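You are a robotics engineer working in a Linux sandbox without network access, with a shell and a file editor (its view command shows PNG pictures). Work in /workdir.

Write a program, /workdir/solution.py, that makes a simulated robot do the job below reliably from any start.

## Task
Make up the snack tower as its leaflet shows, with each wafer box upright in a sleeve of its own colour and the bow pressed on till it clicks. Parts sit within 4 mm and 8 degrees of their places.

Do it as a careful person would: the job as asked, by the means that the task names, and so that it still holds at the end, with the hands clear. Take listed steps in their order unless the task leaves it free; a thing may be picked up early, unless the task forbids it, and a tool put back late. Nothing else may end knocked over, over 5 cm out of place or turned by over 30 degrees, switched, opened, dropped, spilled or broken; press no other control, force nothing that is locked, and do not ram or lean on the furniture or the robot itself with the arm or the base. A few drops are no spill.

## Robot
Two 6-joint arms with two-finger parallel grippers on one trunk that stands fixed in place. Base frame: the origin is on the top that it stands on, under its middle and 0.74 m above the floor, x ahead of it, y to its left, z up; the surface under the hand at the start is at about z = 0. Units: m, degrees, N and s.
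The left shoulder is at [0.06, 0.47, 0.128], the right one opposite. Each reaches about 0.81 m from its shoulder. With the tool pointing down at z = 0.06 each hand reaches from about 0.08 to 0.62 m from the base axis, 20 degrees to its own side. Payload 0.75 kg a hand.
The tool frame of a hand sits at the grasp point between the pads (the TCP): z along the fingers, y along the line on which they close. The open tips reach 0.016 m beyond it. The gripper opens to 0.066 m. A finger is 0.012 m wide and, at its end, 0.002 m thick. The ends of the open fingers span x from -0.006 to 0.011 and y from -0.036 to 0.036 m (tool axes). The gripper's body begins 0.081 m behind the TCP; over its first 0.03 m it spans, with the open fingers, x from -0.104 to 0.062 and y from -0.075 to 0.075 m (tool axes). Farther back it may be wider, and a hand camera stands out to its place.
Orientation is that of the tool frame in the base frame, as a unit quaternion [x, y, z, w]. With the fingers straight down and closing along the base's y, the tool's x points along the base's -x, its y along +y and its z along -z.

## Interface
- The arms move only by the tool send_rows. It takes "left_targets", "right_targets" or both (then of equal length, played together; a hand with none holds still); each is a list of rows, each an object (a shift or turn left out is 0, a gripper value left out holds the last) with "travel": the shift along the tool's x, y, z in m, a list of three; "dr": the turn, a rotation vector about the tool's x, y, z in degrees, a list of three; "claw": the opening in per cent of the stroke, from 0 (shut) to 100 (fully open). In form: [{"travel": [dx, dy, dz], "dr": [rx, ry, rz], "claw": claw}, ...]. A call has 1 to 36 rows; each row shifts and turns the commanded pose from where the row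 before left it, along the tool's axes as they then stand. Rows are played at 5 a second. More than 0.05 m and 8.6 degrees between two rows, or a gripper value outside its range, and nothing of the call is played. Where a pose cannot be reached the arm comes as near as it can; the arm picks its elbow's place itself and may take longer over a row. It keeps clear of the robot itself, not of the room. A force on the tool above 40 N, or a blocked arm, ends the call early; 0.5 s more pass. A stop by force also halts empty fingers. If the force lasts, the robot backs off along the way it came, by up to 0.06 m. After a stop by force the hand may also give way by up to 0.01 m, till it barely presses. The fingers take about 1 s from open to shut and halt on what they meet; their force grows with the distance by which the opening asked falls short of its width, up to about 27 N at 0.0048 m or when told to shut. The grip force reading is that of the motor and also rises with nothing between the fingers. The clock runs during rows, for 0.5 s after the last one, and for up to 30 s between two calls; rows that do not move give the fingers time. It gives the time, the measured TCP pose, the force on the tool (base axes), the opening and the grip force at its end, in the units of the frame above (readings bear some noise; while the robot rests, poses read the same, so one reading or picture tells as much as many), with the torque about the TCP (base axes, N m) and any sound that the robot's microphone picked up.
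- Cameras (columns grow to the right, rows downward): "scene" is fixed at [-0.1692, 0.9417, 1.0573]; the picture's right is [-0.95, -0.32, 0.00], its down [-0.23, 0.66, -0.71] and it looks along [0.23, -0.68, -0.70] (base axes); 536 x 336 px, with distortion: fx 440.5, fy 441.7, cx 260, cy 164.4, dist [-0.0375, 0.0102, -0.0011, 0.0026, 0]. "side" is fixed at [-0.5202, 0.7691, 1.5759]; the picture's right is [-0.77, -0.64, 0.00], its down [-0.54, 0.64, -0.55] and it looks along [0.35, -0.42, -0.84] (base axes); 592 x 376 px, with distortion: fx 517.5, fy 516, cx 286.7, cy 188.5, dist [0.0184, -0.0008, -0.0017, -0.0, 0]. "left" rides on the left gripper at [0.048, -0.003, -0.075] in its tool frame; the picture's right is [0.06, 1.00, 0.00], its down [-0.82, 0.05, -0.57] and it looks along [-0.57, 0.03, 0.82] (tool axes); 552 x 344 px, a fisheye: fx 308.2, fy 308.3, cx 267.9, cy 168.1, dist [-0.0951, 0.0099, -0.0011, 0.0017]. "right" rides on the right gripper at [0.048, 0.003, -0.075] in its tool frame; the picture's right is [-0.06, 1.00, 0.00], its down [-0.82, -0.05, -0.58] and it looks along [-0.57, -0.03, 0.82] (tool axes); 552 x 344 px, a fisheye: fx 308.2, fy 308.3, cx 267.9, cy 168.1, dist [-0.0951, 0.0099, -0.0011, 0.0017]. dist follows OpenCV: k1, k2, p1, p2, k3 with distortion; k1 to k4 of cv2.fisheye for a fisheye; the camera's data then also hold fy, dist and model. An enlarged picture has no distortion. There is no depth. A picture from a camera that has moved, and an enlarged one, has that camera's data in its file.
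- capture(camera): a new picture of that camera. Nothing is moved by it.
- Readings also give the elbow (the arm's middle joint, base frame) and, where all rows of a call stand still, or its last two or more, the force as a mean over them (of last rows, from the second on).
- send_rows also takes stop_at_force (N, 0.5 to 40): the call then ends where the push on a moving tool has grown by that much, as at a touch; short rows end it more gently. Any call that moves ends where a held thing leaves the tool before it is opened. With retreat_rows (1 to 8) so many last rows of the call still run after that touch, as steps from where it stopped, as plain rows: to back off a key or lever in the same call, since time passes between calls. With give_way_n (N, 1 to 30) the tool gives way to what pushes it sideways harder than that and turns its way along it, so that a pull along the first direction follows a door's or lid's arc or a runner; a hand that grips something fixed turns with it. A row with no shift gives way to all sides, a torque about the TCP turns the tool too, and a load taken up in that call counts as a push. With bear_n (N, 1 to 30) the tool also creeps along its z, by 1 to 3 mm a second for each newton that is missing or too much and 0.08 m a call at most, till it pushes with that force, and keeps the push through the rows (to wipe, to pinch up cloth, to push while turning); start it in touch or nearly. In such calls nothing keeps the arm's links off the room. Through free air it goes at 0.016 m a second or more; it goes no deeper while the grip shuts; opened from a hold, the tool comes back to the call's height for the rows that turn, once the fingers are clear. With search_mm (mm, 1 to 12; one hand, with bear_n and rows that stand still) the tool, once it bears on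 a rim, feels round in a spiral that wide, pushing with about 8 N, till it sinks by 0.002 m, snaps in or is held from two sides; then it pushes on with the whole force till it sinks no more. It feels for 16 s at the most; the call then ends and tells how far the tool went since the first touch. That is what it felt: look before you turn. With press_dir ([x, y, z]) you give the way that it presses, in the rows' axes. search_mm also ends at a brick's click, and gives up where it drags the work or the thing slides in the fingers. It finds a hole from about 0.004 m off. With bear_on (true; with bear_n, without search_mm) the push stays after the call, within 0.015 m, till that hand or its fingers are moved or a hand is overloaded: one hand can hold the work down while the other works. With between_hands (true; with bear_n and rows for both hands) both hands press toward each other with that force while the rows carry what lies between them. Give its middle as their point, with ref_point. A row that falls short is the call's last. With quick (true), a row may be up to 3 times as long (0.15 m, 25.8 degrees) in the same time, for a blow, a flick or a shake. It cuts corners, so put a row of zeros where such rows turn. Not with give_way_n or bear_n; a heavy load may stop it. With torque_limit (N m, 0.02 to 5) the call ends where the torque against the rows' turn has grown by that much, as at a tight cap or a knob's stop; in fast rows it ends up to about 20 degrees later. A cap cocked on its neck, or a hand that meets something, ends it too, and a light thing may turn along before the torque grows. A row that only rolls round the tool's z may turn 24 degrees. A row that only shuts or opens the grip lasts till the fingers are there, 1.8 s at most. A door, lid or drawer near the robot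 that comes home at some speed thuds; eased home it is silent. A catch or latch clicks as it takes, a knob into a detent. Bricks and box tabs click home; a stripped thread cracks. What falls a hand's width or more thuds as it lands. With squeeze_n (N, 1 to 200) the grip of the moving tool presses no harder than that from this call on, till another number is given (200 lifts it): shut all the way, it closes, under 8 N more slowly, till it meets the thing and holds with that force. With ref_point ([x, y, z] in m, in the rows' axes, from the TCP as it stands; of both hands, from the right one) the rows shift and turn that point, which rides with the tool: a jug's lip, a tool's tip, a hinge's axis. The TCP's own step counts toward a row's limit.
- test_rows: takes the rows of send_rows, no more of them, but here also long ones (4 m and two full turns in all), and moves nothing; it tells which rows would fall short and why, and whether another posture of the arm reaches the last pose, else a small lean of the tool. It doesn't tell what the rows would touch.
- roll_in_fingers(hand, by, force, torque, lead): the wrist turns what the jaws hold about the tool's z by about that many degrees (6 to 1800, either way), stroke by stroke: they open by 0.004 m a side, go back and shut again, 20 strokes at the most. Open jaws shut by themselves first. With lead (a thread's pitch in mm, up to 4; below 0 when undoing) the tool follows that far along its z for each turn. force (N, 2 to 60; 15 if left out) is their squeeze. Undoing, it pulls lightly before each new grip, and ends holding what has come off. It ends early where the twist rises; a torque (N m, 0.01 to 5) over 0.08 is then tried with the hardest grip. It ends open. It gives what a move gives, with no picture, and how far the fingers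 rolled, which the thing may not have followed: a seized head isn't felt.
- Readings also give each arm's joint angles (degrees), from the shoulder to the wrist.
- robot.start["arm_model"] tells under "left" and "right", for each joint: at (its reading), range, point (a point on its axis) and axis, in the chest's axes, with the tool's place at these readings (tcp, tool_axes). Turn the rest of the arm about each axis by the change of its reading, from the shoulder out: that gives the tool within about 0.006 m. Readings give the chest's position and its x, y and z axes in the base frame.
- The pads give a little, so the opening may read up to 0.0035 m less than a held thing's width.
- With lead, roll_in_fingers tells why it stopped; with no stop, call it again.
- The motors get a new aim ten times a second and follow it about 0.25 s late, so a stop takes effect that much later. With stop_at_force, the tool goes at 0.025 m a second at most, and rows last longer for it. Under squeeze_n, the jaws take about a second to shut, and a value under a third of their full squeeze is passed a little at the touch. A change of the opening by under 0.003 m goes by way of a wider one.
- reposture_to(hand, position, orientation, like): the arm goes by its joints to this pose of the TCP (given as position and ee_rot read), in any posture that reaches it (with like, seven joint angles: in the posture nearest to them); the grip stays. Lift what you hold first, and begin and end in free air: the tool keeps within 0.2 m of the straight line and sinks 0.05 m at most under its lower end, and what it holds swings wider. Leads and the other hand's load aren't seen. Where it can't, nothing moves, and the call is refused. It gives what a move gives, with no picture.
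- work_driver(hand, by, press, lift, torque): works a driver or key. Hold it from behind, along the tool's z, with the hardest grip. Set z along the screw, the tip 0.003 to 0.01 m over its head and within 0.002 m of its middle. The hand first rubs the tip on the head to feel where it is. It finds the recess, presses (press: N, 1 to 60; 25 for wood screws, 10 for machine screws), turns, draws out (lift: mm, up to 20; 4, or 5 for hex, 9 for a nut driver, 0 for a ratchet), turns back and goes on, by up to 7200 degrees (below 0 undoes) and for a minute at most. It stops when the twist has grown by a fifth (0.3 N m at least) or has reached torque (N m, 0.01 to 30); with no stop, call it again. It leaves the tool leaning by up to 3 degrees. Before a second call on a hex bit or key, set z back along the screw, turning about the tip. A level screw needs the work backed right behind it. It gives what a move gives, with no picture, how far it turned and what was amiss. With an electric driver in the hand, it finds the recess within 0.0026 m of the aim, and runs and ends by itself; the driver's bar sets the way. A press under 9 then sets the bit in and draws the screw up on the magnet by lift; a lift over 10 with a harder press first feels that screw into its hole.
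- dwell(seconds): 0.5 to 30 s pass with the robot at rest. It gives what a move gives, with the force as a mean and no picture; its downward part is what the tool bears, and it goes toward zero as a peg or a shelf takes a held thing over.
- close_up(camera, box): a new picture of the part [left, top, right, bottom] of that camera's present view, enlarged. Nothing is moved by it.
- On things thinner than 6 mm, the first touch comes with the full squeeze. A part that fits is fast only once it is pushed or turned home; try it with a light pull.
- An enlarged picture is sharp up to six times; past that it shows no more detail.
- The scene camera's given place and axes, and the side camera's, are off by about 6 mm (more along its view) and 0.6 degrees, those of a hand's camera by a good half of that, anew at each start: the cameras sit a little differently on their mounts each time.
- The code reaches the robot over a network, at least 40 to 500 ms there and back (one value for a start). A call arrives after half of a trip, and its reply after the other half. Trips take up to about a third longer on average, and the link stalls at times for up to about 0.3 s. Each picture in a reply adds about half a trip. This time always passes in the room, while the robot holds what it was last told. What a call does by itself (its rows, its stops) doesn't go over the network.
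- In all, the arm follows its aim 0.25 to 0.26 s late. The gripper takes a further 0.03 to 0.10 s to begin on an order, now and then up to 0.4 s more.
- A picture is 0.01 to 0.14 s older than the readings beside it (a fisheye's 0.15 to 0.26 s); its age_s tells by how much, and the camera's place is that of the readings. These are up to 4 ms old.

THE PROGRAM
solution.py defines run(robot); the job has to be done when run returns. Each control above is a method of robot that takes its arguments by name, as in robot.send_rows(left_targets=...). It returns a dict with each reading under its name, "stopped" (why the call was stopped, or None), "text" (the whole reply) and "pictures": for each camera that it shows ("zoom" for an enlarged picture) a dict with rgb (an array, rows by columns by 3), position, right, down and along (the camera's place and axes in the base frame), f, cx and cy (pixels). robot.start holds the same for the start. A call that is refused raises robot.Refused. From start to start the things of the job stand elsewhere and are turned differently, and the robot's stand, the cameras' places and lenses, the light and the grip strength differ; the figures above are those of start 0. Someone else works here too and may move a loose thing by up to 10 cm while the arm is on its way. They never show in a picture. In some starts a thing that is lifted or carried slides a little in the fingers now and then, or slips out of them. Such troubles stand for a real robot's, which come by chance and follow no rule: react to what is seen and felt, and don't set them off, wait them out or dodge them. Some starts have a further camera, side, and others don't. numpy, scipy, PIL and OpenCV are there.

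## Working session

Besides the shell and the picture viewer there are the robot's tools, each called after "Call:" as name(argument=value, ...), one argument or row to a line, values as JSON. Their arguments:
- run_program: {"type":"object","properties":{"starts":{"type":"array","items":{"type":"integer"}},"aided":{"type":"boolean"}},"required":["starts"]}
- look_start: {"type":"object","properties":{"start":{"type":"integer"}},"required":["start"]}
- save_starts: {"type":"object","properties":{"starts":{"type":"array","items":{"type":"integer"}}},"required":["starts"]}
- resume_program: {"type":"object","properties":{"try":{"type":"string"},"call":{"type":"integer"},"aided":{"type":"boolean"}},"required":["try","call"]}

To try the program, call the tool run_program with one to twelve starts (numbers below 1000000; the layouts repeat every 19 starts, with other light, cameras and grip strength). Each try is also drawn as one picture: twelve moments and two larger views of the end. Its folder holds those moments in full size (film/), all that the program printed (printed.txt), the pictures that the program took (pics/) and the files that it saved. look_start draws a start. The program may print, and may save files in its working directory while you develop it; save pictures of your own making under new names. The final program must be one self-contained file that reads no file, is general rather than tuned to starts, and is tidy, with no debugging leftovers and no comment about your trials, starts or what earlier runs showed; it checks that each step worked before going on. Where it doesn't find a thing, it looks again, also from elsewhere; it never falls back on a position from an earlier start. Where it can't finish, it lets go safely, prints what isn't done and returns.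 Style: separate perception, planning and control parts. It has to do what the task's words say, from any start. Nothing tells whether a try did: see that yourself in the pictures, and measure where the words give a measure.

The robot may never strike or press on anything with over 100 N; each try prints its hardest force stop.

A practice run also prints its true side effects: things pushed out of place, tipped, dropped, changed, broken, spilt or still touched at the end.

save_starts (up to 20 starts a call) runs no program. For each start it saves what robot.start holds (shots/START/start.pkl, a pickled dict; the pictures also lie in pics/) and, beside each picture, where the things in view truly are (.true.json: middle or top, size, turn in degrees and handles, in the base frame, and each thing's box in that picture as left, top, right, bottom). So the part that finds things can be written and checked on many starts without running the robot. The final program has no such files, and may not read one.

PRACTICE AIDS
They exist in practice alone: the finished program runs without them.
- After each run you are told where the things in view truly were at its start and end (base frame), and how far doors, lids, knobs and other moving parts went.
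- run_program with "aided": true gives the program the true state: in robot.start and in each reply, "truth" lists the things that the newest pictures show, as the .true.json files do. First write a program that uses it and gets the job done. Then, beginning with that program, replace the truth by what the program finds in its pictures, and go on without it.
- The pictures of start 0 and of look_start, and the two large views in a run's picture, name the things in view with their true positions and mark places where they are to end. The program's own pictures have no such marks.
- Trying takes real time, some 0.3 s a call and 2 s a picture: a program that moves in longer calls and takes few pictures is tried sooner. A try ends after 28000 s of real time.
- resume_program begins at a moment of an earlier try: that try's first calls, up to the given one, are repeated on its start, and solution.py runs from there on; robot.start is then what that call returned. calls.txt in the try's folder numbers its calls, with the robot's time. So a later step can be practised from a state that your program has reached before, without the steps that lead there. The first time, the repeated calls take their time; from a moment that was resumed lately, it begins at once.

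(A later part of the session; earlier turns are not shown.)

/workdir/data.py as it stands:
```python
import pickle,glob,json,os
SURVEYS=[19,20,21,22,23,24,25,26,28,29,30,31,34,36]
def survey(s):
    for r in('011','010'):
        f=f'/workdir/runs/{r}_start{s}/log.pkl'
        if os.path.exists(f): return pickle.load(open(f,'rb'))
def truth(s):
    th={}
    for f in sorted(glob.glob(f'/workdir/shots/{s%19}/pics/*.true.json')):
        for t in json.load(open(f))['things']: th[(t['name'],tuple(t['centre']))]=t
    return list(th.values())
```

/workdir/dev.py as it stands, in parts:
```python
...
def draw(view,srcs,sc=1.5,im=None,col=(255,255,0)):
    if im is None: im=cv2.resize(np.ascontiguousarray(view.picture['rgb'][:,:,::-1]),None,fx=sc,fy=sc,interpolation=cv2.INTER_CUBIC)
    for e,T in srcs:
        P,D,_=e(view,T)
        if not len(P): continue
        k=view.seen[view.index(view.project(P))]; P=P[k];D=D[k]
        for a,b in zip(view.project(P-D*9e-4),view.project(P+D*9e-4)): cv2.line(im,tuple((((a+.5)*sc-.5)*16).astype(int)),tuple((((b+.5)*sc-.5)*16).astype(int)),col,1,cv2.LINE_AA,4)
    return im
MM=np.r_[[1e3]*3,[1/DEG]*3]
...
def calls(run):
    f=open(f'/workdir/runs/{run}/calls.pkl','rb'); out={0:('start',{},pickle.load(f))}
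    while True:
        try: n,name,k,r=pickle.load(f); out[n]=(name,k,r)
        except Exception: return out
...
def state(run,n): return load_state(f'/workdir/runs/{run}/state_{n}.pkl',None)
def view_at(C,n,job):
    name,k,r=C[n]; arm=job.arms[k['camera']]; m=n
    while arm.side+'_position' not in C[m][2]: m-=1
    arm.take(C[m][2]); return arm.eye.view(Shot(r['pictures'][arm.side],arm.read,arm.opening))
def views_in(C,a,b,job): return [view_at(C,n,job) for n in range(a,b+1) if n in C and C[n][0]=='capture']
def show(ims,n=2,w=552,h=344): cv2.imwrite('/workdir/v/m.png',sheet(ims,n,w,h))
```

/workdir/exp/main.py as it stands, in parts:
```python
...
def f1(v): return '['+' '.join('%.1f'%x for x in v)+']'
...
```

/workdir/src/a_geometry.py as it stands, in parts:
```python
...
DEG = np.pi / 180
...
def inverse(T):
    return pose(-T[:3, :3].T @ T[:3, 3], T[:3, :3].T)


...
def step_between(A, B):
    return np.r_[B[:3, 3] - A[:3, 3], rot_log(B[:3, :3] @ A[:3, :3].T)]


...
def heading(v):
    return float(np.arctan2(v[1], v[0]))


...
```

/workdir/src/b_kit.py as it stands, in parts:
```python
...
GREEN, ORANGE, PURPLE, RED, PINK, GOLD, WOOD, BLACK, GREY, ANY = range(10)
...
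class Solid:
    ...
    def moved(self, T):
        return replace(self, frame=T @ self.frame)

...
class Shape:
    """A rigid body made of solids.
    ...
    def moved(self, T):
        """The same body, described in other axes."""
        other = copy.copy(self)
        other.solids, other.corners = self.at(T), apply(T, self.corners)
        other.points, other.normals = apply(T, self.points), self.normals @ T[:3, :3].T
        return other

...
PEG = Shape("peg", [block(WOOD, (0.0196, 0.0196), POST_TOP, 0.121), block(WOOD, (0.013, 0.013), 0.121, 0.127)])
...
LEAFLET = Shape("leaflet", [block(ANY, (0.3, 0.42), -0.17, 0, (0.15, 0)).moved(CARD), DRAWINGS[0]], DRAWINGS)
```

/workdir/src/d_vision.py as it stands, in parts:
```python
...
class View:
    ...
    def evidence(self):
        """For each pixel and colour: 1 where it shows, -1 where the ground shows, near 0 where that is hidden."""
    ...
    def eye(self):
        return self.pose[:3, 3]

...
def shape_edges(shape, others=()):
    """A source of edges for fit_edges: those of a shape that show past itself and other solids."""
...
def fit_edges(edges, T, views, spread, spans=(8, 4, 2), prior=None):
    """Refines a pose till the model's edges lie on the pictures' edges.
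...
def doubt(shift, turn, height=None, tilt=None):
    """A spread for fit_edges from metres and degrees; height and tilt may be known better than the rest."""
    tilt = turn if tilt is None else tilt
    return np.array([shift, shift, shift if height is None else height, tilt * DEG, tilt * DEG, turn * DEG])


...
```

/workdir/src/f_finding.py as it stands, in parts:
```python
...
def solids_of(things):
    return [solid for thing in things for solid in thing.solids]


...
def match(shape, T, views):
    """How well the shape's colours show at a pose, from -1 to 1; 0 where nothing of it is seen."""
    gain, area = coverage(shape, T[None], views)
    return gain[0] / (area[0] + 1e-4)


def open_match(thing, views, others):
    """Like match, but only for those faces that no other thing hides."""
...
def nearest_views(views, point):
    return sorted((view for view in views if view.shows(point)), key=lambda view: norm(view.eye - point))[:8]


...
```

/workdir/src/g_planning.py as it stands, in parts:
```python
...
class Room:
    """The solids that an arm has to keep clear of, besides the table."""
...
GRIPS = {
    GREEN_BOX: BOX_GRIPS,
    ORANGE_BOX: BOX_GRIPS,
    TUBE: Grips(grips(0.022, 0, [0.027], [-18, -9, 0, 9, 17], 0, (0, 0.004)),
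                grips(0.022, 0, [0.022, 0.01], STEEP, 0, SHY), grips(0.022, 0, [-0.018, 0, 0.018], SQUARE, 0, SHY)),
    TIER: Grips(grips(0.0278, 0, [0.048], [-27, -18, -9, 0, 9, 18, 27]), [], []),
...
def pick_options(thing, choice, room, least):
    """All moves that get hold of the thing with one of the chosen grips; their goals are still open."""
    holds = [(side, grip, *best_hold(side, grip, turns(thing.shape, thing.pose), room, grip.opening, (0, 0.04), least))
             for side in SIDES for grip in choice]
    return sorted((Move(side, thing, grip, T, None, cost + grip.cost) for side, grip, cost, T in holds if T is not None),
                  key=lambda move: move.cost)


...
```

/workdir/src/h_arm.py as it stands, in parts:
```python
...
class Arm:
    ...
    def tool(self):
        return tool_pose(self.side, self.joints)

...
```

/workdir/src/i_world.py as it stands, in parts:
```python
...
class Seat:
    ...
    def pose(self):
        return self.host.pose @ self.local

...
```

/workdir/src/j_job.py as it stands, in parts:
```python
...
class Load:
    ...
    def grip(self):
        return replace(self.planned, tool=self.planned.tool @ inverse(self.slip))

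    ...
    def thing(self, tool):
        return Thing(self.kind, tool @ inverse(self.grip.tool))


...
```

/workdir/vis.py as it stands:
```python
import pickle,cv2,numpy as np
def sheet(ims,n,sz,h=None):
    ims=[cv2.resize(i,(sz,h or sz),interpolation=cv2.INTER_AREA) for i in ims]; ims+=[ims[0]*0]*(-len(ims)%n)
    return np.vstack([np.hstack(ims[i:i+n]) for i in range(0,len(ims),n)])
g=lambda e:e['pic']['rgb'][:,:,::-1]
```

```bash
cd /workdir; for s in 42 50 56 43; do echo == $s; awk '/==== .* bo\[/{f=1} f' runs/016_start$s/log.txt | cut -c1-170 | grep -v "^    " | tail -32; done | cut -c1-170 | head -130
```

```text
== 42
#322 t616 c72 sight_host q0.55 n89 [0.3 2.6 0.2 0.3 0.2 0.0]
#322 t616 c72 find_held q0.53 n29 [-2.0 -0.2 1.4 -0.3 -0.2 -0.0] from [-0.8 -0.2 0.4 -0.3 -0.9 -0.0]
#324 t619 c73 sight_host q0.61 n76 [-0.7 -0.9 0.3 0.5 0.1 0.2]
#324 t619 c73 find_held q0.32 n29 [-1.9 -0.1 1.2 -0.3 -0.2 -0.0] from [-2.0 -0.2 1.4 -0.3 -0.2 -0.0]
#333 t630 c73 lower left 0.3 drift [0.1 0.8] F[-0.9 0.8 3.4]
#334 t630 c74 find_held q0.30 n29 [-1.6 -0.0 1.1 -0.3 0.1 -0.0] from [-1.9 -0.1 1.2 -0.3 -0.2 -0.0]
#337 t634 c74 sight_host q0.63 n89 [0.3 0.9 0.0 0.4 0.1 -0.9]
#337 t634 c74 check_seated q0.45 n43 miss [-0.5 -0.5 -2.5] TRUE sweet tube [149.0 -32.0 162.0] y66.0 t0
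#337 t634 c77 next_move ==== right tu[80.5 -180.6 38.0] w22 lean0 cost0.6 -> [216.9 -46.3 164.2] seat
#340 t643 c78 confirm tu[80.5 -180.6 38.0] True q0.55 n49 [1.2 -1.2 -1.3 0.3 -0.1 -0.0]
#344 t649 c78 lower left 1.0 drift [-0.2 1.5] F[-2.0 1.5 2.9]
#346 t653 c78 set_fingers 0.0 -> 21.2 F9.6
#348 t655 c78 find_held q0.57 n30 [-0.5 -0.1 0.9 -0.8 -0.2 -0.0] from [-1.2 0.0 2.4 0.0 0.2 0.0]
#350 t664 c79 sight_host q0.63 n66 [-1.8 0.3 -0.8 0.1 0.1 0.1]
#350 t664 c79 find_held q0.59 n30 [-1.9 -0.1 2.5 -0.8 0.5 -0.0] from [-0.5 -0.1 0.9 -0.8 -0.2 -0.0]
#352 t666 c80 sight_host q0.61 n61 [-0.0 -0.9 0.2 0.1 0.3 -0.3]
#352 t666 c80 find_held q0.34 n29 [-1.6 -0.2 2.2 -0.7 0.7 -0.0] from [-1.9 -0.1 2.5 -0.8 0.5 -0.0]
#360 t677 c80 lower left -2.3 drift [0.1 0.5] F[2.8 8.3 7.9]
#361 t677 c80 find_held q0.23 n30 [-0.9 -0.2 2.0 -0.8 0.8 -0.0] from [-1.6 -0.2 2.2 -0.7 0.7 -0.0]
#361 t677 c80 PRINT Looking again: the tube does not show in the fingers.
#363 t680 c82 PRINT Looking again: the right arm finds no free way.
#365 t683 c83 PRINT Looking again: the right arm finds no free way.
#367 t686 c85 PRINT Looking again: the right arm finds no free way.
#369 t690 c87 Traceback (most recent call last):
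  File "solution.py", line 2088, in run
  File "solution.py", line 2007, in run
  File "solution.py", line 1720, in clear_hands
  File "solution.py", line 1883, in set_aside
  File "solution.py", line 1870, in put_down
  File "solution.py", line 1707, in go
<run_path>.Trouble: the right arm finds no free way

== 50
#307 t556 c63 set_fingers 0.0 -> 39.1 F16.3
#309 t558 c64 find_held q0.59 n23 [0.5 0.1 -0.8 0.0 -0.5 0.0] from [-0.0 0.0 -0.8 0.0 -0.4 0.0]
#311 t564 c64 find_held q0.57 n23 [0.7 0.0 -0.9 0.0 -0.6 0.0] from [0.5 0.1 -0.8 0.0 -0.5 0.0]
#314 t574 c67 sight_host q0.49 n244 [0.9 2.3 0.0 0.7 -0.2 -0.1]
#316 t580 c69 sight_host q0.55 n224 [0.7 2.6 1.5 0.7 -0.1 -0.2]
#316 t580 c70 find_held q0.46 n101 [-0.2 1.4 0.8 2.0 -0.4 0.4] from [0.7 0.0 -0.9 0.0 -0.6 0.0]
#322 t588 c70 SOUND heard: snap
#322 t588 c70 lower left -1.2 drift [0.2 -0.5] F[3.3 -11.7 6.3]
#325 t597 c73 next_move ==== right tu[437.7 -130.1 47.0] w22 lean0 cost0.6 -> [236.0 -29.6 165.1] seat
#329 t611 c75 confirm tu[437.7 -130.1 47.0] True q0.44 n49 [1.0 -0.2 0.4 0.0 -0.1 -0.0]
#333 t616 c75 lower left 0.4 drift [-0.0 -0.2] F[1.1 0.8 2.9]
#334 t619 c75 set_fingers 0.0 -> 21.2 F10.3
#336 t621 c75 find_held q0.41 n29 [-3.5 -0.2 -1.1 -1.4 1.3 0.0] from [-1.2 0.0 -1.4 0.0 0.0 0.0]
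#338 t625 c76 sight_host q0.75 n84 [-0.6 1.3 0.1 -0.1 -0.0 -0.0]
#338 t625 c76 find_held q0.57 n29 [-2.7 -0.3 -2.1 -1.5 1.0 0.0] from [-3.5 -0.2 -1.1 -1.4 1.3 0.0]
#340 t628 c77 sight_host q0.76 n71 [0.6 0.0 0.2 -0.0 0.2 -0.1]
#340 t628 c77 find_held q0.34 n28 [-2.3 -0.4 -2.5 -1.5 1.2 0.0] from [-2.7 -0.3 -2.1 -1.5 1.0 0.0]
#348 t638 c77 lower left -1.9 drift [0.9 1.5] F[4.4 11.9 2.3]
#349 t638 c78 find_held q0.22 n30 [-4.3 -0.4 -0.2 -1.6 2.1 0.0] from [-2.3 -0.4 -2.5 -1.5 1.2 0.0]
#349 t638 c78 PRINT Looking again: the tube does not show in the fingers.
#351 t642 c80 PRINT Looking again: the right arm finds no free way.
#353 t646 c82 PRINT Looking again: the right arm finds no free way.
#355 t651 c84 PRINT Looking again: the right arm finds no free way.
#357 t654 c86 Traceback (most recent call last):
  File "solution.py", line 2088, in run
  File "solution.py", line 2007, in run
  File "solution.py", line 1720, in clear_hands
  File "solution.py", line 1883, in set_aside
  File "solution.py", line 1870, in put_down
  File "solution.py", line 1707, in go
<run_path>.Trouble: the right arm finds no free way

== 56
#366 t674 c75 SOUND heard: snap
#366 t674 c75 lower left 1.0 drift [-0.7 -0.2] F[0.7 0.6 12.1]
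#369 t683 c79 next_move ==== right tu[231.8 -354.7 38.0] w22 lean9 cost0.7 -> [250.5 6.9 162.7] seat
#373 t695 c80 confirm tu[231.8 -354.7 38.0] True q0.59 n48 [-1.3 1.4 -2.6 0.8 -0.6 0.8]
#377 t701 c80 lower left -0.7 drift [-1.2 0.7] F[1.4 -0.4 3.3]
#378 t703 c80 set_fingers 0.0 -> 21.6 F10.0
#380 t705 c80 find_held q0.44 n31 [-2.7 0.2 -0.3 1.0 1.5 0.1] from [-0.7 0.0 -2.7 0.0 -0.5 0.0]
#382 t713 c81 sight_host q0.58 n87 [0.7 2.6 0.3 0.5 0.4 0.4]
#382 t713 c81 find_held q0.35 n31 [-2.5 0.2 -0.8 1.0 1.7 0.2] from [-2.7 0.2 -0.3 1.0 1.5 0.1]
#384 t716 c82 sight_host q0.65 n89 [0.2 -0.8 1.0 0.3 0.1 0.2]
#384 t716 c82 find_held q0.27 n31 [-2.2 0.2 -1.2 1.2 2.0 0.2] from [-2.5 0.2 -0.8 1.0 1.7 0.2]
#392 t727 c82 lower left -4.4 drift [-0.7 -0.4] F[4.6 10.7 5.7]
#393 t727 c82 find_held q0.22 n32 [-4.2 0.3 1.2 1.0 1.3 0.2] from [-2.2 0.2 -1.2 1.2 2.0 0.2]
#393 t727 c82 PRINT Looking again: the tube does not show in the fingers.
#402 t745 c83 lower left -5.2 drift [1.5 1.2] F[-0.7 -0.6 16.7]
#443 t838 c104 take_stock base [288.1 37.2 9.9] 81.5; tu[129.5 -297.3 38.0] tu[176.5 -304.9 38.0] tu[288.2 -115.8 47.0] tu[228.5 -352.8 38.0] missing [0, 0, 0, 0, 0] fill
#443 t838 c108 next_move ==== right tu[228.5 -352.8 38.0] w22 lean9 cost0.7 -> [249.8 8.7 164.2] seat
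#446 t856 c108 confirm tu[228.5 -352.8 38.0] True q0.55 n49 [0.1 -1.3 -2.4 0.0 -0.0 0.0]
#450 t862 c108 lower left -0.3 drift [0.5 0.6] F[-0.5 0.6 2.6]
#451 t864 c108 set_fingers 0.0 -> 21.1 F10.8
#453 t866 c109 find_held q0.52 n30 [0.7 -0.0 -2.1 -0.3 -0.5 -0.1] from [0.5 0.0 -1.3 0.0 -0.4 0.0]
#455 t875 c109 sight_host q0.62 n78 [1.8 1.6 0.0 0.2 0.0 1.0]
#455 t875 c110 find_held q0.45 n30 [0.7 -0.1 -2.3 -0.3 -0.5 -0.1] from [0.7 -0.0 -2.1 -0.3 -0.5 -0.1]
#457 t878 c110 sight_host q0.67 n81 [-0.0 -0.2 -0.4 0.4 0.2 0.1]
#457 t878 c111 find_held q0.28 n30 [0.9 -0.0 -2.5 -0.4 -0.3 -0.1] from [0.7 -0.1 -2.3 -0.3 -0.5 -0.1]
#469 t894 c111 lower left 0.6 drift [-0.5 -0.3] F[2.8 6.6 6.7]
#470 t894 c111 find_held q0.33 n30 [0.9 -0.2 -2.4 -0.4 -0.7 -0.1] from [0.9 -0.0 -2.5 -0.4 -0.3 -0.1]
#473 t899 c112 sight_host q0.51 n100 [0.3 0.2 -1.3 -0.8 0.5 -0.4]
#473 t899 c112 PRINT Looking again: the tube does not sit in its place.
#514 t996 c130 PRINT Looking again: the tower does not show.
#555 t1096 c149 PRINT Looking again: the tower does not show.
#559 t1108 c149 END 111111110000
== 43
#467 t904 c122 next_move ==== right tu[2.2 -117.2 38.0] w22 lean-18 cost1.6 -> [289.1 54.6 164.5] seat
#470 t916 c123 confirm tu[2.2 -117.2 38.0] True q0.72 n34 [3.7 0.8 -0.3 0.3 -0.1 0.1]
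#474 t922 c123 lower left -0.6 drift [-0.1 -0.9] F[0.2 1.3 3.5]
#475 t924 c123 set_fingers 0.0 -> 21.2 F13.0
#477 t926 c124 find_held q0.68 n33 [-3.4 0.0 1.4 0.9 1.7 -0.3] from [-0.0 0.0 -1.2 0.0 -0.4 0.0]
#479 t936 c126 sight_host q0.88 n14 [0.9 -2.5 -0.9 -0.0 -0.0 0.0] FAILED
#479 t936 c126 PRINT Looking again: the upper tier does not show where it was.
#489 t956 c129 lower left -1.2 drift [-0.5 2.1] F[-0.7 -0.7 13.4]
#530 t1056 c154 take_stock base [258.9 16.6 9.5] 5.1; tu[189.7 -395.0 38.0] tu[7.3 -115.2 38.0] missing [0, 0, 0, 0, 0] filled 111111110110
#530 t1056 c155 next_move ==== right tu[7.3 -115.2 38.0] w22 lean-18 cost1.5 -> [289.1 51.5 163.1] seat
#533 t1077 c156 confirm tu[7.3 -115.2 38.0] True q0.74 n30 [0.7 0.0 -0.2 0.2 -0.0 0.0]
#537 t1083 c156 lower left -0.9 drift [-0.1 -0.4] F[0.9 1.3 4.2]
#538 t1085 c156 set_fingers 0.0 -> 21.1 F10.0
#540 t1087 c156 find_held q0.78 n32 [-1.9 0.1 -3.0 0.8 -1.1 -0.2] from [-1.1 0.0 -2.3 0.0 -0.7 0.0]
#542 t1096 c158 sight_host q0.64 n26 [0.8 -0.4 1.1 0.0 -0.1 -0.2] FAILED
#542 t1096 c158 PRINT Looking again: the upper tier does not show where it was.
#550 t1113 c161 lower left 2.8 drift [-1.0 3.1] F[0.3 2.3 16.4]
#591 t1208 c184 take_stock base [259.3 16.3 9.9] 5.1; tu[185.2 -399.0 38.0] tu[8.6 -116.0 38.0] missing [0, 0, 0, 0, 0] filled 111111110110
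#591 t1208 c186 next_move ==== right tu[8.6 -116.0 38.0] w22 lean-18 cost1.5 -> [289.3 51.2 163.6] seat
#594 t1228 c187 confirm tu[8.6 -116.0 38.0] True q0.73 n37 [-0.5 0.8 -1.0 0.1 -0.1 0.2]
#598 t1234 c187 lower left 0.3 drift [0.4 -0.6] F[-0.2 0.7 4.4]
#599 t1236 c187 set_fingers 0.0 -> 21.0 F12.8
#601 t1238 c188 find_held q0.68 n32 [-3.3 -0.3 0.1 -1.3 1.3 0.4] from [-0.6 0.0 -1.2 0.0 0.0 0.0]
#603 t1248 c191 sight_host q0.72 n19 [0.7 -0.3 0.2 -0.0 -0.0 -0.0] FAILED
#603 t1248 c191 PRINT Looking again: the upper tier does not show where it was.
#613 t1268 c193 lower left 0.7 drift [-0.5 3.9] F[0.2 1.0 12.5]
#654 t1375 c219 take_stock base [260.0 17.3 9.7] 3.9; tu[184.5 -398.7 38.0] tu[10.8 -112.9 38.0] missing [0, 0, 0, 0, 0] filled 111111110110
#654 t1375 c221 next_move ==== right tu[184.5 -398.7 38.0] w22 lean-18 cost1.5 -> [291.4 51.5 163.2] seat
#657 t1396 c222 confirm tu[184.5 -398.7 38.0] True q0.80 n29 [-0.8 3.0 -4.1 0.0 0.0 -0.0]
#660 t1400 c222 lower left 28.2 drift [-0.2 -0.1] F[1.9 2.0 2.5]
```

```bash
cd /workdir && tail -22 runs/016_start44/log.txt | cut -c1-170
```

```text
#220 t392 c57 set_fingers 0.0 -> 15.3 F11.9
#222 t394 c57 find_held q0.84 n51 [-1.2 0.2 -1.0 0.4 0.1 0.2] from [-0.7 0.0 -0.4 0.0 -0.4 0.0]
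#224 t401 c58 sight_host q0.62 n234 [2.7 0.2 -1.2 -0.3 -0.1 -0.1]
#224 t401 c58 find_held q0.71 n32 [-1.2 0.2 -1.4 0.4 -0.0 0.2] from [-1.2 0.2 -1.0 0.4 0.1 0.2]
#226 t403 c59 sight_host q0.63 n146 [-0.7 0.2 0.8 -0.1 -0.0 -0.0]
#226 t403 c59 find_held q0.62 n22 [-1.2 0.2 -1.3 0.4 0.1 0.2] from [-1.2 0.2 -1.4 0.4 -0.0 0.2]
#236 t413 c59 lower left -0.6 drift [-1.3 -0.1] F[0.4 -2.3 7.7]
#237 t413 c59 find_held q0.72 n17 [-1.4 0.2 -1.0 0.4 0.1 0.1] from [-1.2 0.2 -1.3 0.4 0.1 0.2]
#240 t417 c59 sight_host q0.63 n151 [0.3 -0.2 0.0 -0.2 0.0 0.1]
#240 t417 c59 check_seated q0.65 n26 miss [-1.0 0.7 -1.4] TRUE wafer box [199.0 65.0 65.0] y11.0 t0
#240 t417 c61 PRINT Looking again: no way is found to bring a green box to its place.
#281 t506 c80 take_stock base [218.4 5.4 8.8] -169.2; gr[543.3 243.1 7.2]L tu[346.2 -370.5 38.0] tu[174.0 -189.9 47.0] tu[458.1 -100.2 47.0] tu[264.7 -181.6 47.0] up[369.
#281 t506 c82 PRINT Looking again: no way is found to bring a green box to its place.
#321 t602 c104 confirm gr[543.3 243.1 7.2]L True q0.66 n222 [-0.4 0.4 -2.1 -1.1 0.8 0.2]
#321 t602 c107 confirm bo[448.6 118.5 32.0] False q0.35 n273 [0.7 -0.2 -1.3 0.2 0.2 -0.0]
#321 t602 c108 take_stock base [219.7 5.4 9.9] -169.4; gr[542.9 243.5 5.1]L tu[347.0 -371.3 38.0] tu[174.7 -191.5 47.0] tu[459.1 -100.8 47.0] tu[265.4 -183.9 47.0] up[370
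#321 t602 c109 next_move ==== left gr[542.9 243.5 5.1]L w44 lean90 cost7.1 -> [256.4 377.7 8.1] ground
#324 t626 c109 confirm gr[542.9 243.5 5.1]L False q0.78 n32 [-2.1 -0.5 0.8 2.0 -1.3 -0.2]
#324 t626 c109 PRINT Looking again: the green box does not show where it was.
#365 t711 c131 take_stock base [219.8 5.7 9.7] -169.0; gr[541.4 243.6 7.4]L tu[347.4 -370.3 38.0] tu[173.8 -188.9 47.0] tu[458.2 -100.1 47.0] tu[265.2 -181.0 47.0] up[370
#365 t711 c134 PRINT Looking again: no way is found to bring a green box to its place.
#369 t728 c134 END 101111000000
```

```bash
cd /workdir && for r in 016_start42 016_start50 016_start56 016_start43 016_start44 015_start12 015_start18 014_start4; do echo $r $(stat -c %y runs/$r/state_*.pkl | sort | head -1 | cut -c12-19) $(stat -c %y runs/$r/log.txt | cut -c12-19) $(stat -c %y runs/$r/film.png | cut -c12-19) $(tail -1 runs/$r/calls.txt | cut -c1-60) $(ls runs/$r/pics | grep -c png); done; ls -la --time-style=full-iso runs/016_start43/state_* | sort -k7 | awk '{print $7,$9}' | cut -c1-8,19- | tr '\n' ' '; nproc; df -h /workdir | tail -1
```

```text
016_start42 22:20:10 22:42:37 00:00:00 369 690.4 s send_rows 87
016_start50 22:20:30 22:41:16 00:00:00 357 654.5 s send_rows 83
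016_start56 22:20:38 22:55:40 00:00:00 559 1108.3 s send_rows 151
016_start43 22:21:21 23:00:54 00:00:00 666 1411.0 s send_rows 186
016_start44 22:20:26 22:42:22 00:00:00 369 727.5 s send_rows 123
015_start12 21:42:32 22:00:54 00:00:00 363 846.7 s send_rows 141
015_start18 21:42:59 22:04:22 00:00:00 404 983.9 s send_rows 159
014_start4 20:58:48 21:29:37 00:00:00 720 1602.5 s send_rows 199
22:21:21 runs/016_start43/state_70.pkl 22:23:57 runs/016_start43/state_103.pkl 22:25:53 runs/016_start43/state_135.pkl 22:27:44 runs/016_start43/state_164.pkl 22:29:32 runs/016_start43/state_194.pkl 22:31:19 runs/016_start43/state_221.pkl 22:36:07 runs/016_start43/state_279.pkl 22:38:03 runs/016_start43/state_303.pkl 22:39:53 runs/016_start43/state_330.pkl 22:44:42 runs/016_start43/state_380.pkl 22:47:19 runs/016_start43/state_412.pkl 22:49:18 runs/016_start43/state_439.pkl 22:51:11 runs/016_start43/state_467.pkl 22:54:56 runs/016_start43/state_530.pkl 22:57:49 runs/016_start43/state_591.pkl 23:00:32 runs/016_start43/state_654.pkl 2
/dev/vda        252G  3.3G   78G   4% /
```

```bash
cd /workdir && export OMP_NUM_THREADS=1 OPENBLAS_NUM_THREADS=1 && cat >> dev.py <<'E'
def last_state(run,n):
    return state(run,max(k for k in (int(f.split('_')[-1][:-4]) for f in glob.glob(f'/workdir/runs/{run}/state_*.pkl')) if k<=n))
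def pics(run,ns,n=3,w=552,h=344):
    C=calls(run); show([C[k][2]['pictures'][C[k][1]['camera']]['rgb'][:,:,::-1] for k in ns],n,w,h)
E
cat > t1.py <<'E'
exec(open('dev.py').read())
ims=[]
for run,ns in (('016_start42',(350,352,361)),('016_start56',(457,470,473)),('016_start43',(477,479,542))):
    C=calls(run)
    for k in ns: ims.append(C[k][2]['pictures'][C[k][1]['camera']]['rgb'][:,:,::-1])
show(ims,3)
E
python3 t1.py
```

```text
(no output)
```

View /workdir/v/m.png

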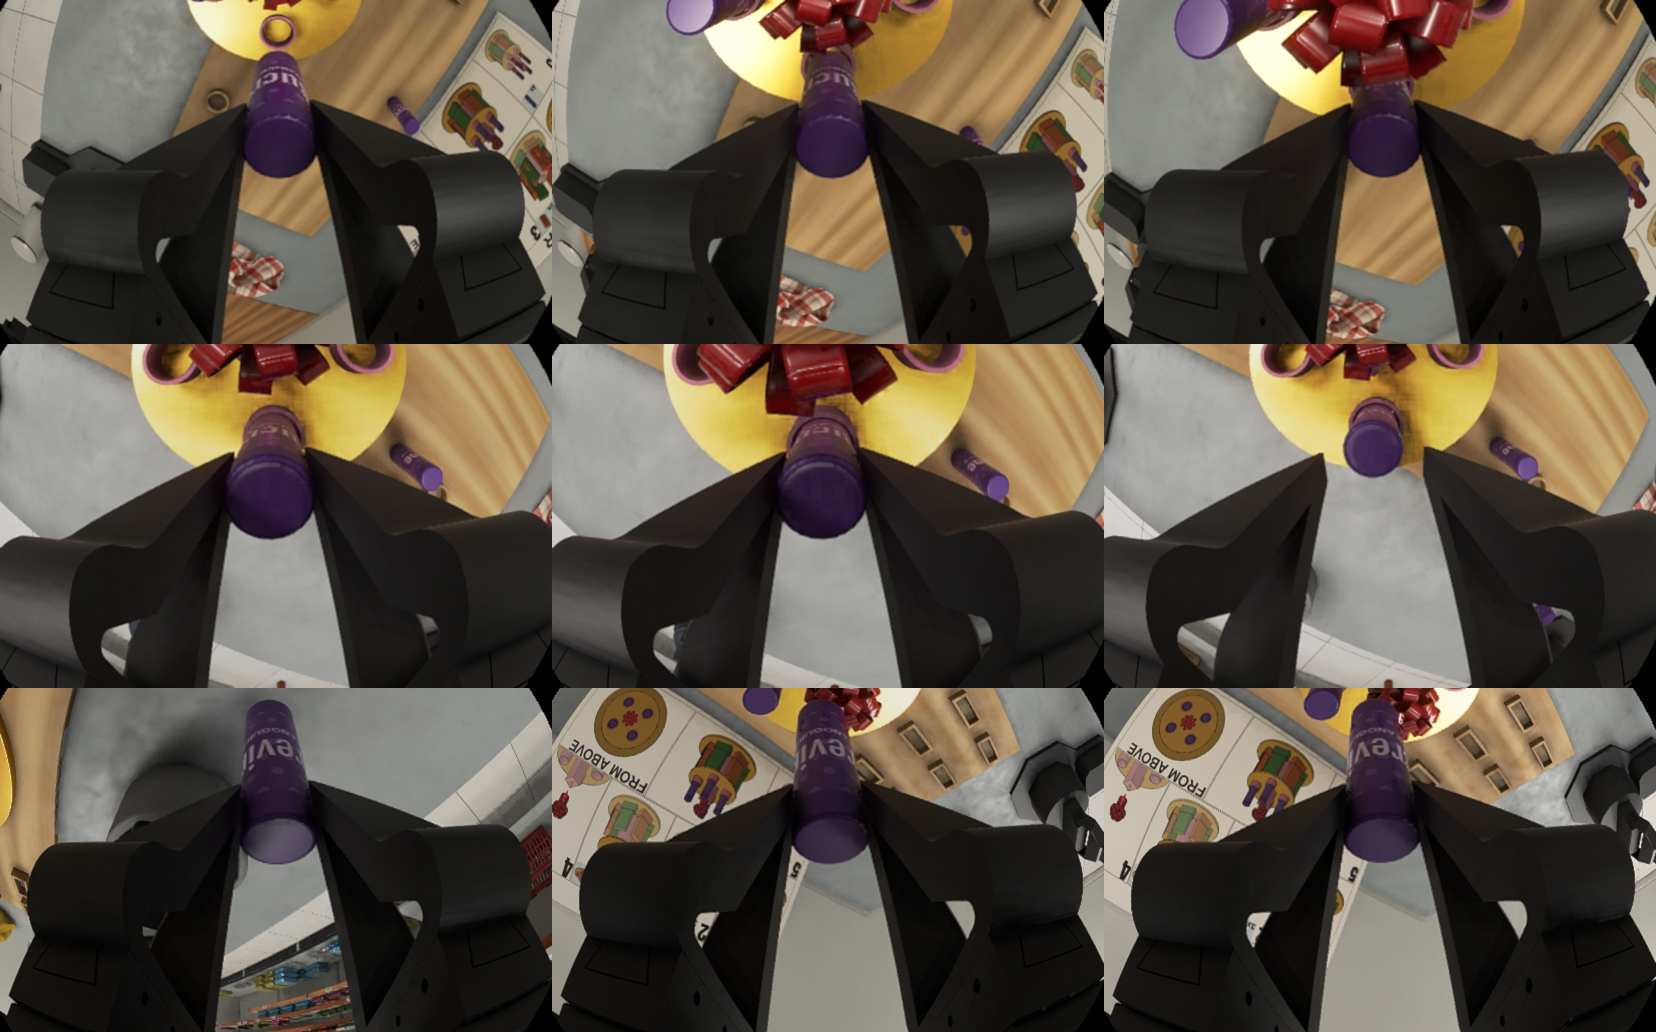

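```bash
cd /workdir && export OMP_NUM_THREADS=1 OPENBLAS_NUM_THREADS=1 && cat > t1.py <<'E'
exec(open('dev.py').read())
for run,k,pts in (('016_start42',352,[(275,62),(262,85),(295,85),(280,110),(280,150),(255,55)]),('016_start56',470,[(270,85),(245,95),(295,95),(270,105),(270,150),(240,85)]),('016_start50',349,[(275,62),(262,85),(295,85),(280,110),(280,150)])):
    C=calls(run); job=last_state(run,k); v=view_at(C,k,job); g=job.arms['right'].eye.gains
    hsv=cv2.cvtColor(cv2.GaussianBlur(np.clip(v.picture['rgb']*g/255,0,1).astype(np.float32),(0,0),1),cv2.COLOR_RGB2HSV)
    print(run,[tuple(np.round(hsv[y,x],2).tolist()) for x,y in pts])
run='016_start56'; C=calls(run); job=state(run,443); views=views_in(C,478,514,job); w=job.world
solids = [solid.moved(inverse(w.base.pose)) for thing in w.tower if thing.shape is not PEG for solid in thing.solids]
whole = Shape("tower", solids, [solid for solid in solids if solid.colour not in (GOLD, WOOD)])
vs=nearest_views(views,w.base.middle)
f=fit_edges(shape_edges(whole), w.base.pose, vs, doubt(0.005, 4, 0.0003, 0.1), (10, 6, 3, 2)); print(f.quality,f.samples,f.pose[:3,3],match(whole,f.pose,vs))
ims=[]
for v in vs:
    g=fit_edges(shape_edges(whole), f.pose, [v], doubt(0.005, 2, 0.003, 1), (10, 6, 3, 2)); print('%.2f'%g.quality,g.samples,f1(step_between(f.pose,g.pose)*MM),f1(v.eye*1e3))
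    ims.append(draw(v,[(shape_edges(whole),f.pose)],1))
show(ims[:6],3)
E
python3 t1.py
```

```text
016_start42 [(323.6400146484375, 0.44999998807907104, 0.30000001192092896), (330.80999755859375, 0.3199999928474426, 0.2800000011920929), (323.3800048828125, 0.20000000298023224, 0.44999998807907104), (287.0199890136719, 0.5699999928474426, 0.25), (271.8900146484375, 0.5400000214576721, 0.25999999046325684), (350.1400146484375, 0.3799999952316284, 0.4099999964237213)]
016_start56 [(344.1700134277344, 0.36000001430511475, 0.4099999964237213), (337.0299987792969, 0.36000001430511475, 0.4699999988079071), (356.80999755859375, 0.30000001192092896, 0.4699999988079071), (320.29998779296875, 0.46000000834465027, 0.28999999165534973), (271.0899963378906, 0.5400000214576721, 0.23000000417232513), (12.899999618530273, 0.4300000071525574, 0.4399999976158142)]
016_start50 [(358.0899963378906, 0.8899999856948853, 0.47999998927116394), (357.5799865722656, 0.41999998688697815, 0.6700000166893005), (358.5899963378906, 0.8500000238418579, 0.5099999904632568), (309.2200012207031, 0.4300000071525574, 0.2199999988079071), (271.9200134277344, 0.5199999809265137, 0.18000000715255737)]
0.4820078594788712 2912 [0.29 0.04 0.01] -0.11442427192723284
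0.52 262 [0.2 -0.7 -0.0 -0.1 -0.0 0.2] [345.5 72.4 371.3]
0.52 274 [0.6 -2.1 -1.0 -0.5 0.1 0.4] [143.3 217.9 298.2]
0.54 380 [1.9 -2.1 -1.6 -0.0 0.1 0.6] [125.7 248.6 286.1]
0.59 337 [-0.1 1.2 0.1 0.4 0.1 0.2] [262.7 -181.9 348.8]
0.60 434 [0.6 0.2 -2.9 -0.1 -0.2 0.4] [90.0 -15.4 372.9]
0.60 463 [1.5 -0.8 -1.0 -0.2 -0.2 0.6] [123.7 237.3 346.3]
0.60 415 [-1.5 0.8 0.1 0.1 0.1 0.2] [188.5 -311.2 342.6]
0.60 349 [2.5 1.1 -4.2 1.2 -0.1 1.1] [-114.3 236.2 330.1]
```

```bash
cd /workdir && export OMP_NUM_THREADS=1 OPENBLAS_NUM_THREADS=1 && grep -n "====\|print_bal\|PRINT\|calibr" runs/016_start44/log.txt | cut -c1-150 | head -14; cat > t1.py <<'E'
exec(open('dev.py').read())
run='016_start44'; C=calls(run)
for st in (281,321):
    job=state(run,st); w=job.world; th=[t for t in w.loose if t.lying][0]
    print(f1(th.pose[:3,3]*1e3),np.round(th.pose[:3,:3],2).tolist(),th.inspected,f1(w.leaflet.pose[:3,3]*1e3),heading(w.leaflet.pose[:,0])/DEG)
    room=Room(solids_of(w.things))
    for name in('standing','laying'):
        print(name,[(m.side[0],int(m.grip.width*1e3),int(np.arctan2(m.grip.tool[2,0],-m.grip.tool[2,2])/DEG),round(m.cost,1)) for m in pick_options(th,getattr(GRIPS[th.shape],name),room,0)])
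v=view_at(C,324,job); 
print(match(th.shape,th.pose,[v]),open_match(th,[v],w.things),open_match(th,[v],[]))
im=draw(v,[(shape_edges(th.shape),th.pose),(shape_edges(LEAFLET),w.leaflet.pose)],1)
ev=np.uint8((np.float32(v.evidence[...,GREEN])+1)*127); show([im,cv2.cvtColor(ev,cv2.COLOR_GRAY2BGR)],2)
E
python3 t1.py
```

```text
1:#68 t148 c16 calibrate ['[-1.3 -0.1 0.3 4.5 -1.9 -0.5]', '[-1.5 -0.6 0.1 4.6 -1.9 0.6]']
3:#68 t148 c37 next_move ==== left or[379.0 115.2 56.5] w44 lean0 cost0.8 -> [170.0 -36.4 63.4] seat
16:#97 t213 c40 next_move ==== left gr[269.0 259.1 56.5] w44 lean0 cost0.8 -> [269.1 48.0 65.8] seat
29:#125 t249 c42 next_move ==== left gr[93.2 333.1 47.5] w16 lean4 cost0.9 -> [157.1 25.2 65.4] seat
42:#153 t285 c45 next_move ==== left or[540.4 311.3 47.5] w16 lean4 cost0.9 -> [281.2 -15.0 66.1] seat
56:#187 t337 c51 print_balance -0.83
58:#192 t352 c55 print_balance -0.58
59:#192 t352 c55 next_move ==== left or[79.8 142.5 22.7]L w16 lean45 cost2.2 -> [74.5 188.6 47.4] ground
66:#212 t382 c57 next_move ==== left or[74.5 188.6 47.4] w16 lean4 cost0.9 -> [205.7 68.0 65.6] seat
79:#240 t417 c61 PRINT Looking again: no way is found to bring a green box to its place.
81:#281 t506 c82 PRINT Looking again: no way is found to bring a green box to its place.
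85:#321 t602 c109 next_move ==== left gr[542.9 243.5 5.1]L w44 lean90 cost7.1 -> [256.4 377.7 8.1] ground
87:#324 t626 c109 PRINT Looking again: the green box does not show where it was.
89:#365 t711 c134 PRINT Looking again: no way is found to bring a green box to its place.
[543.3 243.1 7.2] [[0.0, 0.09, 1.0], [-0.02, 1.0, -0.09], [-1.0, -0.02, 0.0]] True [496.0 -36.2 0.1] -0.4770110815597178
standing []
laying [('l', 44, 90, np.float64(5.2))]
[542.9 243.5 5.1] [[-0.01, 0.08, 1.0], [-0.04, 1.0, -0.08], [-1.0, -0.04, -0.01]] True [497.0 -36.7 0.1] -0.7843251202337879
standing []
laying []
0.2865899978607973 0.27011331676659894 0.27011331676659894
```

View /workdir/v/m.png

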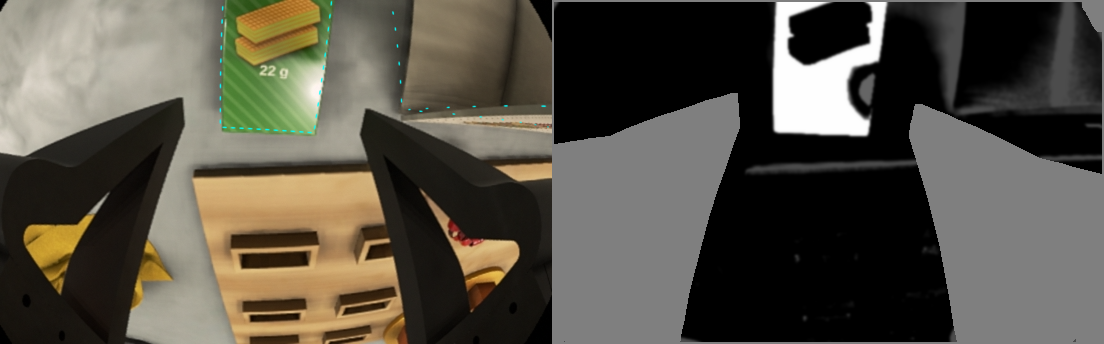

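```bash
cd /workdir && cat > stats.py <<'E'
import sys,glob,re,collections,numpy as np
S=collections.defaultdict(list)
for f in sorted(sum((glob.glob(f'/workdir/runs/{r}*/log.txt') for r in sys.argv[1:]),[])):
    kind='?'
    for l in open(f):
        p=l.split()
        if len(p)<5 or not l.startswith('#'): continue
        if p[3]=='next_move': kind=p[6][:2]+('L' if ']L' in l else ''); kind={'gr':'bx','or':'bx','grL':'bxL','orL':'bxL'}.get(kind,kind)
        m=re.search(r' q(\d\.\d+) n(\d+)',l)
        if m and p[3] in('confirm','find_held','sight_host','check_seated'): S[p[3],kind].append((float(m[1]),int(m[2])))
        if p[3]=='lower': S['lower',kind].append((float(p[5]),0))
        if p[3]=='settle': S['settle',kind].append((np.hypot(*map(float,l.split('[')[1].split()[:2])),0))
for k in sorted(S):
    a=np.array(S[k]); print(k,len(a),'min',np.sort(a[:,0])[:4].round(2),'med %.2f'%np.median(a[:,0]),'max %.2f'%a[:,0].max(),'n',np.sort(a[:,1])[:3].astype(int))
E
python3 stats.py 016; grep -c . runs/016*/log.txt; grep -h "PRINT" runs/016*/log.txt | cut -d' ' -f5- | sort | uniq -c; sed -n '/==== .*gr\[44.*L/,+30p;' runs/016_start43/log.txt | cut -c1-150 | head -5; grep -B1 -A22 "==== .*L " runs/016_start43/log.txt | cut -c1-150
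```

```text
('check_seated', 'bx') 29 min [0.39 0.45 0.47 0.47] med 0.70 max 0.83 n [25 25 26]
('check_seated', 'tu') 3 min [0.45 0.49 0.61] med 0.49 max 0.61 n [39 42 43]
('check_seated', 'up') 4 min [0.56 0.56 0.6  0.62] med 0.58 max 0.62 n [129 155 178]
('confirm', 'bo') 4 min [0.57 0.63 0.69 0.7 ] med 0.66 max 0.70 n [34 34 35]
('confirm', 'bx') 34 min [0.35 0.56 0.59 0.64] med 0.78 max 0.86 n [49 55 62]
('confirm', 'bxL') 5 min [0.55 0.78 0.81 0.88] med 0.81 max 0.89 n [32 42 54]
('confirm', 'tu') 11 min [0.42 0.44 0.54 0.55] med 0.56 max 0.80 n [29 30 34]
('confirm', 'up') 4 min [0.68 0.69 0.69 0.74] med 0.69 max 0.74 n [145 157 193]
('find_held', 'bo') 12 min [0.41 0.46 0.48 0.5 ] med 0.53 max 0.73 n [22 23 23]
('find_held', 'bx') 123 min [0.5  0.54 0.55 0.56] med 0.73 max 0.88 n [11 11 11]
('find_held', 'bxL') 5 min [0.79 0.79 0.82 0.83] med 0.82 max 0.84 n [28 28 28]
('find_held', 'tu') 31 min [0.22 0.22 0.23 0.27] med 0.35 max 0.78 n [26 28 29]
('find_held', 'up') 18 min [0.46 0.47 0.49 0.5 ] med 0.55 max 0.67 n [110 112 112]
('lower', 'bo') 9 min [-2.9 -2.8 -1.9 -1.5] med -1.20 max 1.00 n [0 0 0]
('lower', 'bx') 65 min [-3.7 -1.6 -1.1 -1.1] med -0.10 max 25.40 n [0 0 0]
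('lower', 'bxL') 5 min [-0.9  0.3  0.5  0.5] med 0.50 max 1.60 n [0 0 0]
('lower', 'tu') 22 min [-5.2 -4.4 -3.8 -2.3] med -0.10 max 28.20 n [0 0 0]
('lower', 'up') 9 min [-2.  -0.2 -0.2  0.1] med 0.30 max 11.90 n [0 0 0]
('sight_host', 'bo') 8 min [0.47 0.48 0.49 0.52] med 0.54 max 0.69 n [172 175 224]
('sight_host', 'bx') 94 min [0.44 0.47 0.49 0.49] med 0.66 max 0.84 n [ 82 112 112]
('sight_host', 'tu') 21 min [0.51 0.54 0.55 0.58] med 0.63 max 0.88 n [14 19 26]
('sight_host', 'up') 10 min [0.54 0.54 0.57 0.58] med 0.62 max 0.70 n [120 133 149]
runs/016_start42/log.txt:150
runs/016_start43/log.txt:186
runs/016_start44/log.txt:90
runs/016_start50/log.txt:140
runs/016_start56/log.txt:151
      3 Looking again: no way is found to bring a green box to its place.
      1 Looking again: the fingers were held up above the tube.
      1 Looking again: the green box does not show where it was.
      1 Looking again: the left arm stopped: stopped in row 8 (left hand): the held thing left the tool; the commanded pose is now the measured one.
      6 Looking again: the right arm finds no free way.
      2 Looking again: the tower does not show.
      3 Looking again: the tube does not show in the fingers.
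      1 Looking again: the tube does not sit in its place.
      3 Looking again: the upper tier does not show where it was.
#226 t420 c53 print_balance -0.98
#226 t420 c54 next_move ==== left gr[48.0 284.0 8.7]L w44 lean-55 cost4.3 -> [34.2 223.5 47.3] ground
#229 t428 c54 confirm gr[48.0 284.0 8.7]L True q0.89 n54 [0.9 -0.1 -1.3 -0.8 1.3 0.2]
#233 t434 c54 lower left 0.5 drift [0.1 0.5] F[-1.9 -2.6 5.5]
#234 t436 c54 set_fingers 0.0 -> 43.3 F12.1
#236 t438 c54 find_held q0.79 n28 [-0.5 -0.1 0.6 -0.6 -0.5 0.8] from [-0.6 0.0 -0.2 0.0 -0.5 0.0]
#237 t441 c55 STOP send_rows stopped in row 8 (left hand): the held thing left the tool; the commanded pose is now the measured one
#237 t441 c55 PRINT Looking again: the left arm stopped: stopped in row 8 (left hand): the held thing left the tool; the commanded pose is now the mea
#279 t536 c74 take_stock base [259.3 15.8 10.0] 4.5; tu[184.7 -396.0 38.0] tu[145.7 -328.1 38.0] tu[2.2 -117.2 38.0] tu[188.7 -243.5 47.0] up[327.8 -1
#284 t558 c77 confirm gr[25.0 274.6 4.7]L True q0.55 n141 [4.4 1.4 3.8 0.8 -0.5 0.8]
#284 t558 c77 print_balance -0.84
#284 t558 c77 next_move ==== left gr[29.3 276.1 8.5]L w44 lean-55 cost4.3 -> [33.3 211.1 47.5] ground
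#287 t565 c78 confirm gr[29.3 276.1 8.5]L True q0.88 n54 [1.5 -0.1 -1.2 -0.4 0.5 -0.3]
#291 t570 c78 lower left 0.3 drift [-0.5 -0.1] F[-2.2 -2.2 6.2]
#292 t573 c78 set_fingers 0.0 -> 43.4 F12.2
#294 t575 c78 find_held q0.84 n28 [0.0 0.1 0.8 0.2 -0.6 -0.4] from [0.4 0.0 0.8 0.0 -0.5 0.0]
#296 t582 c79 find_held q0.79 n28 [-0.0 0.1 1.0 0.2 -0.5 -0.4] from [0.0 0.1 0.8 0.2 -0.6 -0.4]
#301 t588 c79 lower left -0.9 drift [-0.4 -0.2] F[2.5 4.2 7.3]
#303 t592 c79 next_move ==== left gr[33.3 211.1 47.5] w16 lean4 cost0.9 -> [317.2 -11.8 65.8] seat
#306 t600 c80 confirm gr[33.3 211.1 47.5] True q0.81 n62 [-3.4 0.2 -1.9 0.1 -0.2 -0.1]
#310 t605 c80 lower left 0.5 drift [-1.4 1.3] F[-0.6 -2.3 3.2]
#311 t607 c80 set_fingers 0.0 -> 14.8 F12.4
#313 t609 c80 find_held q0.79 n50 [-0.7 -0.1 -1.5 -0.4 -0.6 -0.0] from [-0.6 0.0 -1.3 0.0 -0.7 0.0]
#315 t617 c81 sight_host q0.61 n179 [0.0 -0.1 -0.6 -0.3 -0.1 0.2]
#315 t617 c81 find_held q0.57 n36 [-0.9 -0.1 -1.7 -0.3 -0.4 -0.0] from [-0.7 -0.1 -1.5 -0.4 -0.6 -0.0]
#317 t620 c82 sight_host q0.60 n132 [0.2 0.7 1.2 -0.4 -0.1 0.0]
#317 t620 c82 find_held q0.71 n19 [-0.6 -0.1 -1.8 -0.3 -1.1 0.0] from [-0.9 -0.1 -1.7 -0.3 -0.4 -0.0]
#326 t632 c82 lower left -0.6 drift [-0.0 1.0] F[5.5 -8.2 10.5]
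#327 t632 c82 find_held q0.56 n12 [-0.5 -0.2 -2.0 -0.3 -1.4 0.0] from [-0.6 -0.1 -1.8 -0.3 -1.1 0.0]
#330 t636 c83 sight_host q0.62 n151 [0.2 -0.2 0.1 -0.4 -0.1 -0.1]
#330 t636 c83 check_seated q0.70 n32 miss [-0.2 -0.2 -0.5] TRUE wafer box [310.0 -10.0 65.0] y64.0 t0
#330 t636 c83 next_move ==== right up[327.8 -194.2 45.5] w28 lean-9 cost0.6 -> [259.5 16.9 121.0] seat
#334 t648 c84 confirm up[327.8 -194.2 45.5] True q0.74 n157 [-1.3 1.3 -0.7 0.3 0.2 0.2]
#338 t654 c84 lower left 0.4 drift [-0.5 0.7] F[1.0 2.0 3.2]
```

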